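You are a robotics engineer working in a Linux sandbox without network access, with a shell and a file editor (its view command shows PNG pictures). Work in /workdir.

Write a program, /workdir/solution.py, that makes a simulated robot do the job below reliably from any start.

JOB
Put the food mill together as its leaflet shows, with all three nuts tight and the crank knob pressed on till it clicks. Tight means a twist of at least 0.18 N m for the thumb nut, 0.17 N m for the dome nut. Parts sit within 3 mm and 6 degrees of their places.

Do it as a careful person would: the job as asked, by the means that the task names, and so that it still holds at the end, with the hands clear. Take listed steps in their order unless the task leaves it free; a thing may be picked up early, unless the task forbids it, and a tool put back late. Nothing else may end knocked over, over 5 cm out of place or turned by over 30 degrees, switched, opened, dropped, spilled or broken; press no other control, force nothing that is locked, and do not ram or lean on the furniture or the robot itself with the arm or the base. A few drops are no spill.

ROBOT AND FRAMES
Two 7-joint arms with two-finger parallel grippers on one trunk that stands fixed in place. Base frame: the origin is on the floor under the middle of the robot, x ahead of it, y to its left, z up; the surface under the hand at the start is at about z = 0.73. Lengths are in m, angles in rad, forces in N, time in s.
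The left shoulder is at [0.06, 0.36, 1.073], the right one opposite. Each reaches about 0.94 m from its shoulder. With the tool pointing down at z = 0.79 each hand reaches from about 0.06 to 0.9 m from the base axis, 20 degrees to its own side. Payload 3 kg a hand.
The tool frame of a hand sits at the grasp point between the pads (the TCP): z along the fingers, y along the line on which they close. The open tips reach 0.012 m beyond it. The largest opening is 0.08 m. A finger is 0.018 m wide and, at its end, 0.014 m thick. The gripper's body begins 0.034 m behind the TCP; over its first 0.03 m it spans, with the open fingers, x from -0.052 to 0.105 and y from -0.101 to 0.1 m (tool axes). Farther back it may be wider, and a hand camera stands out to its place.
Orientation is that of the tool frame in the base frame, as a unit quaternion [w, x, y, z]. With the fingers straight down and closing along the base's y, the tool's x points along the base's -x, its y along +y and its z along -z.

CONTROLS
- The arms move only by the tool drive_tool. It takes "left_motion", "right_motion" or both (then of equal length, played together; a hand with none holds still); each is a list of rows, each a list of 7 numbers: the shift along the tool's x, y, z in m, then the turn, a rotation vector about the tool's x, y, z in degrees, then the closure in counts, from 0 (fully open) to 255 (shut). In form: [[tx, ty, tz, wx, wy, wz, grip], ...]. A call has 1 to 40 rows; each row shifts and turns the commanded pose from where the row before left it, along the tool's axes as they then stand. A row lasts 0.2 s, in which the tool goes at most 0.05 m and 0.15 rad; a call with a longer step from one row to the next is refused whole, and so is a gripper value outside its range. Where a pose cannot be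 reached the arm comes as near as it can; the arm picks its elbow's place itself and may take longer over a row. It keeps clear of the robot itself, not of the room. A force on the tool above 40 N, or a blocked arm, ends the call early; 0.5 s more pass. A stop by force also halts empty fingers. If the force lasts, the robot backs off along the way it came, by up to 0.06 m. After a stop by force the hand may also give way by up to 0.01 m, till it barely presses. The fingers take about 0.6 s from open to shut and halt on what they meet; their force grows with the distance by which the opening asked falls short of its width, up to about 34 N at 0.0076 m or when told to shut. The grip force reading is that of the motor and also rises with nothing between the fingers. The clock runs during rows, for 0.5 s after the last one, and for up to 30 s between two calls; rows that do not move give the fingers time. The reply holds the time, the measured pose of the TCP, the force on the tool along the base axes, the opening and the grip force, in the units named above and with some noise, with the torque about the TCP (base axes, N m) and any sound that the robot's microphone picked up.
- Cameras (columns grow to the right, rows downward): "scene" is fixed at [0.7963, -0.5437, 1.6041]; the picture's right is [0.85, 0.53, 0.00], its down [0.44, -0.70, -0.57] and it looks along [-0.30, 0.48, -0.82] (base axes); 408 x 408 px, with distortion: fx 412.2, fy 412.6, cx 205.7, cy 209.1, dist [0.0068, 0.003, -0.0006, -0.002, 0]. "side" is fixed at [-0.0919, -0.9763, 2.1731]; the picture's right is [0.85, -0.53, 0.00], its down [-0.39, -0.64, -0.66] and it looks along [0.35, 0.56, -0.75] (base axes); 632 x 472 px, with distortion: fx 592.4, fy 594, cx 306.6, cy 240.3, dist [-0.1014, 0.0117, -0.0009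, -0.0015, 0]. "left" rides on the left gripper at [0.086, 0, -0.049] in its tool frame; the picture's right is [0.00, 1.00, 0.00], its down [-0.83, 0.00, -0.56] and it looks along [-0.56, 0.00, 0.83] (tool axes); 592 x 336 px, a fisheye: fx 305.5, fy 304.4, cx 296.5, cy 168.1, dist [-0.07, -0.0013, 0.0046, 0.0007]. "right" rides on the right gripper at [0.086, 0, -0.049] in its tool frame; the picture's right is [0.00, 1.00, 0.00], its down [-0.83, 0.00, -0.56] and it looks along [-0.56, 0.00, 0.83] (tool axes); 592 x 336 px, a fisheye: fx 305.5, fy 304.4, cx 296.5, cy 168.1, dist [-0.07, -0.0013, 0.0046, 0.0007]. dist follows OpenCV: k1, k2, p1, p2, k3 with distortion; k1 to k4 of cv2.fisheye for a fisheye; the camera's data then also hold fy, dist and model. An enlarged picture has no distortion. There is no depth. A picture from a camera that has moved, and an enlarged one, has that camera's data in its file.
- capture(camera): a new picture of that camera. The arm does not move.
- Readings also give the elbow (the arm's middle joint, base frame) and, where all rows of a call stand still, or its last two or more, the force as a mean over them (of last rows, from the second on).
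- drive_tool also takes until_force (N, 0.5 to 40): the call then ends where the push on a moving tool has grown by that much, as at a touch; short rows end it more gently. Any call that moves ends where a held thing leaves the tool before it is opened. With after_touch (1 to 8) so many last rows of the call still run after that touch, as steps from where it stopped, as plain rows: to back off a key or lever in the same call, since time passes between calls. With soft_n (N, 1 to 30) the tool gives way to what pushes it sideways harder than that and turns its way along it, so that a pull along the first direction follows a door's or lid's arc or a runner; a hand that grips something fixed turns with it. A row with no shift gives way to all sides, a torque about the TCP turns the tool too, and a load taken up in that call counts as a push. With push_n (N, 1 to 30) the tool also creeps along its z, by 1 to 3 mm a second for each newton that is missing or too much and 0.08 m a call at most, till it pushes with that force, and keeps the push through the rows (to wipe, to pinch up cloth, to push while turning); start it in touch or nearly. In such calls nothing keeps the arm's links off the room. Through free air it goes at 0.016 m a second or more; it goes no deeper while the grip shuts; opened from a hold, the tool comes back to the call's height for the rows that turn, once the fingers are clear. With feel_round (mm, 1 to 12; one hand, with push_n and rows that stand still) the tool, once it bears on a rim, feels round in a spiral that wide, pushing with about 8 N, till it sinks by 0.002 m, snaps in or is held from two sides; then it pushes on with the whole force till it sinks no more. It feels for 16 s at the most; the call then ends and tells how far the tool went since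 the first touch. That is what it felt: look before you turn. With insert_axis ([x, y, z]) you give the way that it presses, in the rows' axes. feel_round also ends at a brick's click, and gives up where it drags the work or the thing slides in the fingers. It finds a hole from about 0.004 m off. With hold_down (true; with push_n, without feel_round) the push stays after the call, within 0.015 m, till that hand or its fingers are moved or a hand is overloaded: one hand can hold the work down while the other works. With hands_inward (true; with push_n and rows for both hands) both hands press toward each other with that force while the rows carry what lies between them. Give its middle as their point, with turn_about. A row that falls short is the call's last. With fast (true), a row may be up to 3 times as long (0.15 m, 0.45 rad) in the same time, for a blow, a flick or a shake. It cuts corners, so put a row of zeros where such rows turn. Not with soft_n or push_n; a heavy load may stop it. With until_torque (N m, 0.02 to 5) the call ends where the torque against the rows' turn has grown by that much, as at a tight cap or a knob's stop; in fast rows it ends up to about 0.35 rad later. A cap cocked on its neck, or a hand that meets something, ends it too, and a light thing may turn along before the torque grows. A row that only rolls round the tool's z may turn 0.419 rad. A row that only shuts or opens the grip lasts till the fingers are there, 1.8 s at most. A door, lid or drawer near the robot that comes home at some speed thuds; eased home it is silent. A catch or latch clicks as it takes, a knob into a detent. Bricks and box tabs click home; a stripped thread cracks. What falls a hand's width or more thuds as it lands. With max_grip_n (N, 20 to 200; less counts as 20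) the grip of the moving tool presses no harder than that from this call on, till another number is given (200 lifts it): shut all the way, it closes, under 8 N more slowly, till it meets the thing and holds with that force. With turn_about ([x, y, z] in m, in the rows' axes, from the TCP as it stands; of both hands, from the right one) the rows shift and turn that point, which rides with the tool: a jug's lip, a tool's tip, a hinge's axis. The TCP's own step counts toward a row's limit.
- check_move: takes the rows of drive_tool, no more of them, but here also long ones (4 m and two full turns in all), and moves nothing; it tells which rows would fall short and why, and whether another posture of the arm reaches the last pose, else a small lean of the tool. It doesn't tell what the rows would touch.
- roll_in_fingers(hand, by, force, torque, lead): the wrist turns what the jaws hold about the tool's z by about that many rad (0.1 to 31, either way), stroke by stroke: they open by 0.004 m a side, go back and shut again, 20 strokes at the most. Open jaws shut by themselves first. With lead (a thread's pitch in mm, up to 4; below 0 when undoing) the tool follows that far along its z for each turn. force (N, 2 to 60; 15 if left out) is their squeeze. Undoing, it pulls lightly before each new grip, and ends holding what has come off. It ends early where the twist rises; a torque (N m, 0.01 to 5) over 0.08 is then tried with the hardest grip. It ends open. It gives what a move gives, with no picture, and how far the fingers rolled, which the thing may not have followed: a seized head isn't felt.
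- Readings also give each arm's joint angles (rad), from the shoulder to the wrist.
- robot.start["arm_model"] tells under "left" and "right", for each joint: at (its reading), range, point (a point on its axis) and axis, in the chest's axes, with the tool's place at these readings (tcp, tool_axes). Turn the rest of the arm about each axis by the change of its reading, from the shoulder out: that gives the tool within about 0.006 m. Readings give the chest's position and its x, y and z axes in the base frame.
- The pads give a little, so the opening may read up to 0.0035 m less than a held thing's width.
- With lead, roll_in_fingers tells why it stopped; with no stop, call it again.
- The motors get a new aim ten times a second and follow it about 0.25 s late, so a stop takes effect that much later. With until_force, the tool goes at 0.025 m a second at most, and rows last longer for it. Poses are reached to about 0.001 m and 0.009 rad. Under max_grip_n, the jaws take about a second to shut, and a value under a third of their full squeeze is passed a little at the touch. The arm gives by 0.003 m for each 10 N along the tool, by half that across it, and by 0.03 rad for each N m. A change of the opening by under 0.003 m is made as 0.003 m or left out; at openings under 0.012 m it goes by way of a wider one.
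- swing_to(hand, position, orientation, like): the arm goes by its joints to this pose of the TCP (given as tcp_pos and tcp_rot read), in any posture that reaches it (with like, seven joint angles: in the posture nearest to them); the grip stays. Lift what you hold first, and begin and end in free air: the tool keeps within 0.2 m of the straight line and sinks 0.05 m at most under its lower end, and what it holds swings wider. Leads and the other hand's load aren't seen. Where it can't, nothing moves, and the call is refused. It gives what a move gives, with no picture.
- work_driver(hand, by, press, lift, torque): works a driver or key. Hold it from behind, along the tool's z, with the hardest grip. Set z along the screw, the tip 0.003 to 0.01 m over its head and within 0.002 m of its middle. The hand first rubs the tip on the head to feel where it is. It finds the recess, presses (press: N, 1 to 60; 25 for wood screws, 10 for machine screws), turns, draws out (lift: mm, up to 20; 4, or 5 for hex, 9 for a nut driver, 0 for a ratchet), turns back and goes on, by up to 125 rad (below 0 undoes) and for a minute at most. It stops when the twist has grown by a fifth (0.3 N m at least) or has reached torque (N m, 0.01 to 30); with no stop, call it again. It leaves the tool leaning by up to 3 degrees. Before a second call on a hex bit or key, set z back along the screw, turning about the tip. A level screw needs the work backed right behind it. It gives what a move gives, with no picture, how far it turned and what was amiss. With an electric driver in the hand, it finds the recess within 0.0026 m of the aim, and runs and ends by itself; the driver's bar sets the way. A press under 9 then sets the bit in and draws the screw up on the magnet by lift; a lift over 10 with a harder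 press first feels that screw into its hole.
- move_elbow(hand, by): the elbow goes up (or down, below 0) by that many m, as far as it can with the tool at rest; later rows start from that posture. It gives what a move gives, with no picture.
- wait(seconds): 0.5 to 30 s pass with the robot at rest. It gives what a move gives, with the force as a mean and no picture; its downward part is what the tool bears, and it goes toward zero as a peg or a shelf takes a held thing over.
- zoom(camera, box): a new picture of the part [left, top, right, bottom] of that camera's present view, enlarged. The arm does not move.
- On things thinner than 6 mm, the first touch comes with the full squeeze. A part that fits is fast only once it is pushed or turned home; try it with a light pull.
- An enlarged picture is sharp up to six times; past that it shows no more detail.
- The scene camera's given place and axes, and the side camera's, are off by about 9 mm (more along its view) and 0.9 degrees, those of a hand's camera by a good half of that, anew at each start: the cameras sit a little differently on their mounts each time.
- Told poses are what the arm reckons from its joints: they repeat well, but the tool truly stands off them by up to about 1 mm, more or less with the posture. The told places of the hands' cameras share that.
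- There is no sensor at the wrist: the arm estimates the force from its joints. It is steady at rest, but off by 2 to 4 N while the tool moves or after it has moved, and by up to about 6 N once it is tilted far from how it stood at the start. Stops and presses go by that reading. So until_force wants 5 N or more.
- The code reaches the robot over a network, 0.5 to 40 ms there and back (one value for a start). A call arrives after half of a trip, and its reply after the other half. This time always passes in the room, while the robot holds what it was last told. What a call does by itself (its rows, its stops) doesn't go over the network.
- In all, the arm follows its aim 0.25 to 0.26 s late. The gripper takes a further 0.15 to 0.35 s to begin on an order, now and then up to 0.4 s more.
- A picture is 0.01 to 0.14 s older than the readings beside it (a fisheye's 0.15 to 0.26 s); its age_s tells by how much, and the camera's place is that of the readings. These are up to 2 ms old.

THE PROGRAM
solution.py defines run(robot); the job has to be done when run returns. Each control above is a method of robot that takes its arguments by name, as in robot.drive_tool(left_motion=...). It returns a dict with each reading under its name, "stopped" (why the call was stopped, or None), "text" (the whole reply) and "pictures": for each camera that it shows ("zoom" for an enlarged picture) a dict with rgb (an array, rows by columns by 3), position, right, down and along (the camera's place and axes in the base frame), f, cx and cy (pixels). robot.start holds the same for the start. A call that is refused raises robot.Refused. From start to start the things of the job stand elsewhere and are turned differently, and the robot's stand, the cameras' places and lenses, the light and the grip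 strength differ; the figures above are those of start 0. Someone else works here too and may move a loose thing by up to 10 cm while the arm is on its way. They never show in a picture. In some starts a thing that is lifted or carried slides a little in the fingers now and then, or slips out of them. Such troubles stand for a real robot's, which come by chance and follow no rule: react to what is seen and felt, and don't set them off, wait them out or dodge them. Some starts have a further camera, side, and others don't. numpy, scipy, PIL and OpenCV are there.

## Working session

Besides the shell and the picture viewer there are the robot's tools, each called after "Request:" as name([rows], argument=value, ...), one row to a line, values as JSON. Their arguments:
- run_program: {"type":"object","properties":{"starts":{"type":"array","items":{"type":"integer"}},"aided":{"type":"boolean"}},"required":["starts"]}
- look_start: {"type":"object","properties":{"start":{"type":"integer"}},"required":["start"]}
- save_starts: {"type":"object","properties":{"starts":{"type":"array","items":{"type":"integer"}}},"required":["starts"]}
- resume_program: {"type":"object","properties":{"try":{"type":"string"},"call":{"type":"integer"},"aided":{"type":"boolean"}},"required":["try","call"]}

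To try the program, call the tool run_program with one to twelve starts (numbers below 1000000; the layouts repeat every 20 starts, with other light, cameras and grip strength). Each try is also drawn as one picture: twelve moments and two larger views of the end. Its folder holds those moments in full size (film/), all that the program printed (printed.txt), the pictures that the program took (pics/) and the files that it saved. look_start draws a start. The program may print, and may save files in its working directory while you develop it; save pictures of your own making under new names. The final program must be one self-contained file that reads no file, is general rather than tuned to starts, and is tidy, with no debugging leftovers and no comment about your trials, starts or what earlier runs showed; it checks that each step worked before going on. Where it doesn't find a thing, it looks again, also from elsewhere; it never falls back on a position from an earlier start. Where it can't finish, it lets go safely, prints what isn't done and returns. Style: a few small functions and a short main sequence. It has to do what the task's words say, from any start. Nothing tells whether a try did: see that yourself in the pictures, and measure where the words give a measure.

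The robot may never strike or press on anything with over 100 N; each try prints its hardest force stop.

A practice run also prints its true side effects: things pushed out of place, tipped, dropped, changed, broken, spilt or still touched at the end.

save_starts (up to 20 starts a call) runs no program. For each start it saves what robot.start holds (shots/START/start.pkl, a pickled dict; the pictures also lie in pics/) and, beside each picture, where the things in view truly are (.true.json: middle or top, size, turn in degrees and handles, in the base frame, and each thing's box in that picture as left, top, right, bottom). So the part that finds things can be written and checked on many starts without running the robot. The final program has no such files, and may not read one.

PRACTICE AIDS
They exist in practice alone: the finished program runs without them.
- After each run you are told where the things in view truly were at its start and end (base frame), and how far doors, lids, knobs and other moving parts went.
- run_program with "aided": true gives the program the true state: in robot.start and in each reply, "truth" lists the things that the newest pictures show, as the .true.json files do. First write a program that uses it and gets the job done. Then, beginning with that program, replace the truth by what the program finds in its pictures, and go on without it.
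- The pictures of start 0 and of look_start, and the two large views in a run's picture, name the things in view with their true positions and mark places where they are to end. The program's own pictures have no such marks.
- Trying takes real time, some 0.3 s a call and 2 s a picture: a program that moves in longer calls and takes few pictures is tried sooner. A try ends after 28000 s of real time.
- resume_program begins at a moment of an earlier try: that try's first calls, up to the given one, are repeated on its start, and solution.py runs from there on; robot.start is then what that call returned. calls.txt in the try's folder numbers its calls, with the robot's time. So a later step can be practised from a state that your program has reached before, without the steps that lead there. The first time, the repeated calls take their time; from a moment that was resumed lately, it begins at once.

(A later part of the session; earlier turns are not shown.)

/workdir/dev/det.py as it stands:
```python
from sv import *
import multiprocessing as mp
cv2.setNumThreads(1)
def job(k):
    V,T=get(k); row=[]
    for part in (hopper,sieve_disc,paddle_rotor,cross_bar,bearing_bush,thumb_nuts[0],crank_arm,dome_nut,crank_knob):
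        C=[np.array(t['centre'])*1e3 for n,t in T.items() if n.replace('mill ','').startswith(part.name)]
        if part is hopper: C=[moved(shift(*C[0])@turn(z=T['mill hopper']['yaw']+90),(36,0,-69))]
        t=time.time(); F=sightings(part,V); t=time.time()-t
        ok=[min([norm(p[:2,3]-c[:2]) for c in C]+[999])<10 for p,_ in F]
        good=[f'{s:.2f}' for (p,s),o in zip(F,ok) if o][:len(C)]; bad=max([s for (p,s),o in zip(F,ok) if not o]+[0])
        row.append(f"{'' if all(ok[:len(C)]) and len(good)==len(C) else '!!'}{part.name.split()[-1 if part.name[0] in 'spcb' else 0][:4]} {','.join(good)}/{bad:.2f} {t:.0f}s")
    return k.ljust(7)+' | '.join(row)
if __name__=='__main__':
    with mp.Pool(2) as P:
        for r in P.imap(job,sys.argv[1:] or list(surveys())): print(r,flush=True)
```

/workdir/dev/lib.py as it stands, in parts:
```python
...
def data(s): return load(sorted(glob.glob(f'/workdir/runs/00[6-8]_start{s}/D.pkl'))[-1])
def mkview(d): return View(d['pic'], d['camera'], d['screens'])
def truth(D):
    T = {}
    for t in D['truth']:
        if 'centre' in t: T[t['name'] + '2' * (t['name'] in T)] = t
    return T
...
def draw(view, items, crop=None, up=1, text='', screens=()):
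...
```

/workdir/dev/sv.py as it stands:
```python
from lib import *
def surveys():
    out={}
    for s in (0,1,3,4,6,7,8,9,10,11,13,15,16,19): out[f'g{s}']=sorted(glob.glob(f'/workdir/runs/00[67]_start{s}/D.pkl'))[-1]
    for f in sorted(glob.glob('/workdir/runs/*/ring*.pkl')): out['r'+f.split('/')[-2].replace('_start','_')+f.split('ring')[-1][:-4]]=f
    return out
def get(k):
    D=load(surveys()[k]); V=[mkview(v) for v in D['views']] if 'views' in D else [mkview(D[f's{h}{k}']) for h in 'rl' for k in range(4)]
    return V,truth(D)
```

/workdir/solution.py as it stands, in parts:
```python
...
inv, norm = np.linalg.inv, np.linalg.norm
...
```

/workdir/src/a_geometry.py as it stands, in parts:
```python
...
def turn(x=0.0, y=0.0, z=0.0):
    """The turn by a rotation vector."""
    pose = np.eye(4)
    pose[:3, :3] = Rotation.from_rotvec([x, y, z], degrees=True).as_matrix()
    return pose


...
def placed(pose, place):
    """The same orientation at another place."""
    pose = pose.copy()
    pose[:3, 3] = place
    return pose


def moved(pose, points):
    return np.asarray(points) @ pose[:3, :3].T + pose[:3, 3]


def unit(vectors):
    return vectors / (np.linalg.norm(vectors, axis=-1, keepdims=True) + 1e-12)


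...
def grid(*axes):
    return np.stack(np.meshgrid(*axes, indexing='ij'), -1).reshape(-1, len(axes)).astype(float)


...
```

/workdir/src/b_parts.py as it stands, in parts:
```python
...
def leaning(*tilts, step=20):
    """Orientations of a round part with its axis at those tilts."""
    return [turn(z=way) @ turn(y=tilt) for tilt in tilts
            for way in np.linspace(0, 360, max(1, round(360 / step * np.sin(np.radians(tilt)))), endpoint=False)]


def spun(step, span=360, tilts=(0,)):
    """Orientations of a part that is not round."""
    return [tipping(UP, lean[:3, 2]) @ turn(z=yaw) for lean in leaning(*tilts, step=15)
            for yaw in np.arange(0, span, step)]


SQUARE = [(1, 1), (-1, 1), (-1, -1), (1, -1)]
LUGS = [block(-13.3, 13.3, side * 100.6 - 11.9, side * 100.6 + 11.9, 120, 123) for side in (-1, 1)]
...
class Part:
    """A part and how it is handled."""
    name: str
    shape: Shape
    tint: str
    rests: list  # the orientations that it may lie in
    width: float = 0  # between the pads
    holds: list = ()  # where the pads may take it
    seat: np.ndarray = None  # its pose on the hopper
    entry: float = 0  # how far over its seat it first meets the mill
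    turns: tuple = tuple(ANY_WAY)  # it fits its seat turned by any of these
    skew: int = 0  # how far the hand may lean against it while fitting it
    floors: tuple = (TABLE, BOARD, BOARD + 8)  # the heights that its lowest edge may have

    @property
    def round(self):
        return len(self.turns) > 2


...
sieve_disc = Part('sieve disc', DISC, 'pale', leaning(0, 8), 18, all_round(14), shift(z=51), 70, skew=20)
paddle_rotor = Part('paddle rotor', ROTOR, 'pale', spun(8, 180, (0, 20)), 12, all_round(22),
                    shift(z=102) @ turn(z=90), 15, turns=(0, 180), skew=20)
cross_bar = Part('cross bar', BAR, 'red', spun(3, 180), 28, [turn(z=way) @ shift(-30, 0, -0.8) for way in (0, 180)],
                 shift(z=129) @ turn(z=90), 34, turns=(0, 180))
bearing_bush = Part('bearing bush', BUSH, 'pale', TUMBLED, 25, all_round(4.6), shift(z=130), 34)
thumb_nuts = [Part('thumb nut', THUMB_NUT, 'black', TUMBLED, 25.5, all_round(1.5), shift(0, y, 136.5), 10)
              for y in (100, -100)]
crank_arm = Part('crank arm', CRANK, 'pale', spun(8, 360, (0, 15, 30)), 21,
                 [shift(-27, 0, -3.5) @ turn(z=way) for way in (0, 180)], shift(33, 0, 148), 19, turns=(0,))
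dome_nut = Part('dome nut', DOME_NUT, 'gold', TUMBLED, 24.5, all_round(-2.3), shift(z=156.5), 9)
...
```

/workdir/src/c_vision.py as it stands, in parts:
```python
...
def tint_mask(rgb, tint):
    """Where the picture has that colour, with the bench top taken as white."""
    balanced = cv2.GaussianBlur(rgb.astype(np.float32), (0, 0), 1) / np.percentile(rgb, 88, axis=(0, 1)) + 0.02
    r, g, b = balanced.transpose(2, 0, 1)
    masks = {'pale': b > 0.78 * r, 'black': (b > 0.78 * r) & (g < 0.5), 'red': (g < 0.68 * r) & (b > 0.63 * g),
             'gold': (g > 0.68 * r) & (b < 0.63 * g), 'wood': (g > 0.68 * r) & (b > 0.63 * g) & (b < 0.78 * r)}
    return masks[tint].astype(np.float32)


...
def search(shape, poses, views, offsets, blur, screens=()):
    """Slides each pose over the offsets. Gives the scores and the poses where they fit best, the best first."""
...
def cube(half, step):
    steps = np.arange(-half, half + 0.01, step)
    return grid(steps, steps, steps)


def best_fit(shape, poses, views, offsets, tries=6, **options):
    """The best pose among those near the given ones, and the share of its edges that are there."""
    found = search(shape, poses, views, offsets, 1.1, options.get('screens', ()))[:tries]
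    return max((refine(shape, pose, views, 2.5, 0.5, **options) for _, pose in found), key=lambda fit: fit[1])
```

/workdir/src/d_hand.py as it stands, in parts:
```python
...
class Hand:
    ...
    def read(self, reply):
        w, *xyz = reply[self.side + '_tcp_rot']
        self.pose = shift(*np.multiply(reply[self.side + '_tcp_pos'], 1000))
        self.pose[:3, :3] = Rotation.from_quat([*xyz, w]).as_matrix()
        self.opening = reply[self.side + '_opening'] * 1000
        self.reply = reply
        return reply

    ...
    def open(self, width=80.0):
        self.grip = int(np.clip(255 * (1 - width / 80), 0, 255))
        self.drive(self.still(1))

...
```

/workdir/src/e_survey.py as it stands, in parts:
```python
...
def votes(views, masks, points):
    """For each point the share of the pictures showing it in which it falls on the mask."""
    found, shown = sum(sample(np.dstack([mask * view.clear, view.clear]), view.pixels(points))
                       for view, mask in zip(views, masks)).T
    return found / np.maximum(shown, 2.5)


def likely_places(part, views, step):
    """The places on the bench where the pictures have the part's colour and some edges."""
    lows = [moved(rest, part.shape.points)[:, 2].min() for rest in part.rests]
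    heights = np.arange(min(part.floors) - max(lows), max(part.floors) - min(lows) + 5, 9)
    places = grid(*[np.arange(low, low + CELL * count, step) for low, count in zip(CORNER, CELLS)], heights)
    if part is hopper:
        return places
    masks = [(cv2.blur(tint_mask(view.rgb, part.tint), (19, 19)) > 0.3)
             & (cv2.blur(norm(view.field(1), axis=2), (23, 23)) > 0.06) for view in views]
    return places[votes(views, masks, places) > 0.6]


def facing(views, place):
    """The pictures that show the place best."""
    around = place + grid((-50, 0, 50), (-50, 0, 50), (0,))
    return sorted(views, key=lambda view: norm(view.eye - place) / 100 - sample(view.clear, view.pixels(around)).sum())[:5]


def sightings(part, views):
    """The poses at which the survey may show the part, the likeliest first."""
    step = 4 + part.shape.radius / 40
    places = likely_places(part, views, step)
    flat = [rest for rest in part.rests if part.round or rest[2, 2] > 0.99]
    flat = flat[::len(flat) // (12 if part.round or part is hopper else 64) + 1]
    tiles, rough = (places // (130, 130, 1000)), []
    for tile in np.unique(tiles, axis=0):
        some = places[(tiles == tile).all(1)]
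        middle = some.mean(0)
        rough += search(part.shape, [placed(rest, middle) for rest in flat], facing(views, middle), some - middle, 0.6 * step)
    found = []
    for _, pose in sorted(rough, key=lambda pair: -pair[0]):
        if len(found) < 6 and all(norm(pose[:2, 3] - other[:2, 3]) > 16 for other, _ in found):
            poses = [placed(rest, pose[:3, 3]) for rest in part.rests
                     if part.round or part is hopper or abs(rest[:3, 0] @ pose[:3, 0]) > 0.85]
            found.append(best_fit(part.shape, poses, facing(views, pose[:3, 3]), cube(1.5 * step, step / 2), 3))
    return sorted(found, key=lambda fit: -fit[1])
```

```bash
cd /workdir; python - <<'EOF'
p='src/b_parts.py'; s=open(p).read()
i=s.index('def spun'); j=s.index('SQUARE =')
s=s[:i]+'''def spun(step, span=360, tilts=((0, 0),)):
    """Orientations of a part that is not round, tilted about its own x and y."""
    return [turn(z=yaw) @ turn(*tilt) for tilt in tilts for yaw in np.arange(0, span, step)]


'''+s[j:]
s=s.replace("spun(8, 180, (0, 20))","spun(8, 180, grid((0, -17, 17), (0, -17, 17)))").replace("spun(8, 360, (0, 15, 30))","spun(8, 360, grid((0, -20, 20), (0, -14, 14, -28, 28)))")
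s=s.replace("BUSH, 'pale'","BUSH, 'white'")
s=s.replace("    floors: tuple","    sweep: int = 180  # the step of yaw in which it is first looked for\n    floors: tuple")
s=s.replace("turns=(0, 180), skew=20)","turns=(0, 180), skew=20, sweep=20)").replace("34, turns=(0, 180))","34, turns=(0, 180), sweep=4)").replace("19, turns=(0,))","19, turns=(0,), sweep=10)")
open(p,'w').write(s)
p='src/c_vision.py'; s=open(p).read()
s=s.replace("""    masks = {'pale': b > 0.78 * r, 'black': (b > 0.78 * r) & (g < 0.5), 'red': (g < 0.68 * r) & (b > 0.63 * g),
             'gold': (g > 0.68 * r) & (b < 0.63 * g), 'wood': (g > 0.68 * r) & (b > 0.63 * g) & (b < 0.78 * r)}""",
"""    grey, red, yellow = b > 0.78 * r, g < 0.68 * r, b < 0.63 * g
    masks = {'grey': grey, 'white': grey & (g > 0.5), 'black': grey & (g < 0.5), 'red': red & ~yellow,
             'gold': yellow & ~red, 'wood': ~(grey | red | yellow)}""")
open(p,'w').write(s)
import re
s=open('src/b_parts.py').read().replace("'pale'","'grey'"); open('src/b_parts.py','w').write(s)
p='src/e_survey.py'; s=open(p).read()
i=s.index('def sightings')
s=s[:i]+'''def tint_share(part, pose, views):
    """How much of the part's outline is filled with its colour."""
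    points = moved(pose, part.shape.points[::7] * 0.8)
    return votes(views, [tint_mask(view.rgb, part.tint) for view in views], points).mean()


def sightings(part, views):
    """The poses at which the survey may show the part, the likeliest first."""
    step = 3.5 + part.shape.radius / 25
    places = likely_places(part, views, step)
    sketches = leaning(0, 50, 90, 180, step=60) if part.round else spun(part.sweep, 180)
    tiles, rough = places[:, :2] // 110, []
    for tile in np.unique(tiles, axis=0):
        some = places[(tiles == tile).all(1)]
        middle = some.mean(0)
        rough += search(part.shape, [placed(pose, middle) for pose in sketches], facing(views, middle),
                        some - middle, 0.5 * step)
    found, tried = [], []
    for _, pose in sorted(rough, key=lambda pair: -pair[0]):
        place = pose[:3, 3]
        if len(tried) < (10 if part.shape.radius < 30 else 3) and all(norm(place - other) > 20 for other in tried):
            tried.append(place)
            pose, share = best_fit(part.shape, rests_like(part, pose), facing(views, place), cube(1.5 * step, step / 2), 3)
            found.append((pose, share * min(1, 0.4 + tint_share(part, pose, views))))
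    return sorted(found, key=lambda fit: -fit[1])


'''
s=s.replace("def likely_places","""def rests_like(part, pose):
    \"\"\"The poses that the part may have if it lies about there, either way round.\"\"\"
    return [placed(rest, pose[:3, 3]) for rest in part.rests if part.round
            or abs(unit(rest[:2, 0]) @ unit(pose[:2, 0])) > np.cos(np.radians(part.sweep + 3))]


def likely_places""")
open(p,'w').write(s)
EOF
cd dev; OMP_NUM_THREADS=1 OPENBLAS_NUM_THREADS=1 timeout 575 python det.py r008_11 g1 g6 g10 g15 g19 g9 g4
```

```text
r008_11hopp 0.80/0.35 24s | disc 0.95/0.51 17s | roto 0.89/0.52 15s | bar 0.91/0.70 3s | bush 0.67/0.66 30s | !!thum 0.96,0.69/0.79 12s | arm 0.87/0.40 28s | dome 0.82/0.00 1s | knob 0.96/0.62 8s
g1     hopp 0.84/0.38 24s | disc 0.95/0.57 14s | roto 0.87/0.39 13s | bar 0.95/0.73 3s | !!bush 0.65/0.73 25s | thum 0.95,0.93/0.74 11s | arm 0.89/0.50 24s | dome 0.90/0.00 2s | knob 0.96/0.61 8s
g6     hopp 0.79/0.32 23s | disc 0.93/0.60 15s | roto 0.84/0.33 13s | bar 0.96/0.70 3s | bush 0.90/0.80 24s | thum 0.96,0.75/0.73 10s | arm 0.82/0.55 23s | dome 0.94/0.00 1s | knob 0.96/0.78 8s
g10    hopp 0.85/0.34 17s | disc 0.95/0.57 15s | roto 0.90/0.31 13s | bar 0.97/0.65 3s | bush 0.91/0.76 26s | thum 0.95,0.94/0.66 12s | arm 0.88/0.51 26s | dome 0.95/0.00 1s | knob 0.96/0.65 9s
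g15    hopp 0.83/0.28 23s | disc 0.95/0.61 13s | roto 0.87/0.40 12s | bar 0.90/0.65 3s | bush 0.87/0.71 21s | thum 0.89,0.86/0.65 12s | arm 0.84/0.45 22s | dome 0.88/0.00 1s | knob 0.94/0.74 9s
g19    hopp 0.81/0.38 18s | disc 0.95/0.19 12s | roto 0.86/0.32 11s | bar 0.88/0.68 2s | bush 0.87/0.70 23s | thum 0.97,0.87/0.77 11s | arm 0.84/0.55 17s | dome 0.89/0.00 1s | knob 0.96/0.80 9s
g9     hopp 0.80/0.25 28s | disc 0.95/0.58 13s | roto 0.86/0.37 12s | bar 0.89/0.68 2s | bush 0.89/0.69 21s | thum 0.97,0.91/0.61 11s | arm 0.82/0.51 17s | dome 0.88/0.00 2s | knob 0.99/0.78 9s
g4     hopp 0.84/0.00 20s | disc 0.94/0.14 13s | roto 0.87/0.29 13s | bar 0.88/0.60 2s | bush 0.88/0.78 21s | thum 0.97,0.97/0.80 10s | arm 0.81/0.30 17s | dome 0.89/0.00 1s | knob 0.97/0.81 8s
```

```bash
cd /workdir/dev; cat > det2.py <<'EOF'
from sv import *
import multiprocessing as mp
cv2.setNumThreads(1)
def job(k):
    V,T=get(k); ims=[]
    for part in (bearing_bush,thumb_nuts[0]):
        for p,s in (sightings(part,V)*4)[:4]:
            ims.append(draw(facing(V,p[:3,3])[0],[(part.shape,p)],crop=2.5,up=4,text=f'{s:.2f} z{p[2,3]:.0f}'))
    return ims
def cross(s):
    D=data(s); T=truth(D); row=[]
    for n in ('thumb nut','thumb nut2','crank knob','bearing bush','dome nut'):
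        if n+'_1' not in D: continue
        V=[mkview(D[f'{n}_{i}']) for i in (0,1)]; c=np.array(T[n]['centre'])*1e3; r=[]
        for part in [p for p in (thumb_nuts[0],crank_knob,bearing_bush,dome_nut) if n.startswith(p.name)]+[thumb_nuts[0] if 'knob' in n else crank_knob if 'thumb' in n else thumb_nuts[0]]:
            poses=[placed(r_,c) for r_ in part.rests]
            rough=search(part.shape,poses[::5],V,cube(12,3),2.5)[0][1]
            r.append(best_fit(part.shape,[placed(p,rough[:3,3]) for p in poses],V,cube(4.5,1.5))[1])
        row.append(f"{n.split()[0][:5]} t{T[n]['tilt']} {r[0]:.2f}/{r[1]:.2f}")
    return f'{s}: '+' | '.join(row)
if __name__=='__main__':
    with mp.Pool(2) as P:
        tile(sum(P.map(job,['r008_11','g1','g6','g4']),[]),'a.png',8,200)
        for r in P.imap(cross,(1,6,8,10,11,15)): print(r,flush=True)
EOF
OMP_NUM_THREADS=1 OPENBLAS_NUM_THREADS=1 timeout 575 python det2.py
```

```text
1: thumb t25 0.84/0.46 | thumb t0 0.67/0.42 | crank t0 0.97/0.53 | beari t180 0.83/0.61 | dome t0 0.85/0.60
6: thumb t0 0.73/0.42 | thumb t90 0.71/0.34 | crank t0 0.96/0.49 | beari t0 0.97/0.66 | dome t180 0.86/0.60
8: thumb t90 0.75/0.38 | thumb t0 0.80/0.43 | crank t0 0.98/0.55 | beari t0 0.98/0.70 | dome t0 0.85/0.55
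10: thumb t0 0.82/0.44 | thumb t50 0.81/0.38 | crank t84 0.96/0.47 | beari t0 0.97/0.57 | dome t180 0.82/0.63
11: thumb t90 0.93/0.47 | thumb t0 0.76/0.43 | crank t0 0.97/0.55 | beari t55 0.85/0.61 | dome t27 0.85/0.60
15: thumb t149 0.80/0.33 | thumb t0 0.81/0.37 | crank t84 0.85/0.47 | beari t0 0.98/0.70 | dome t0 0.86/0.63
```

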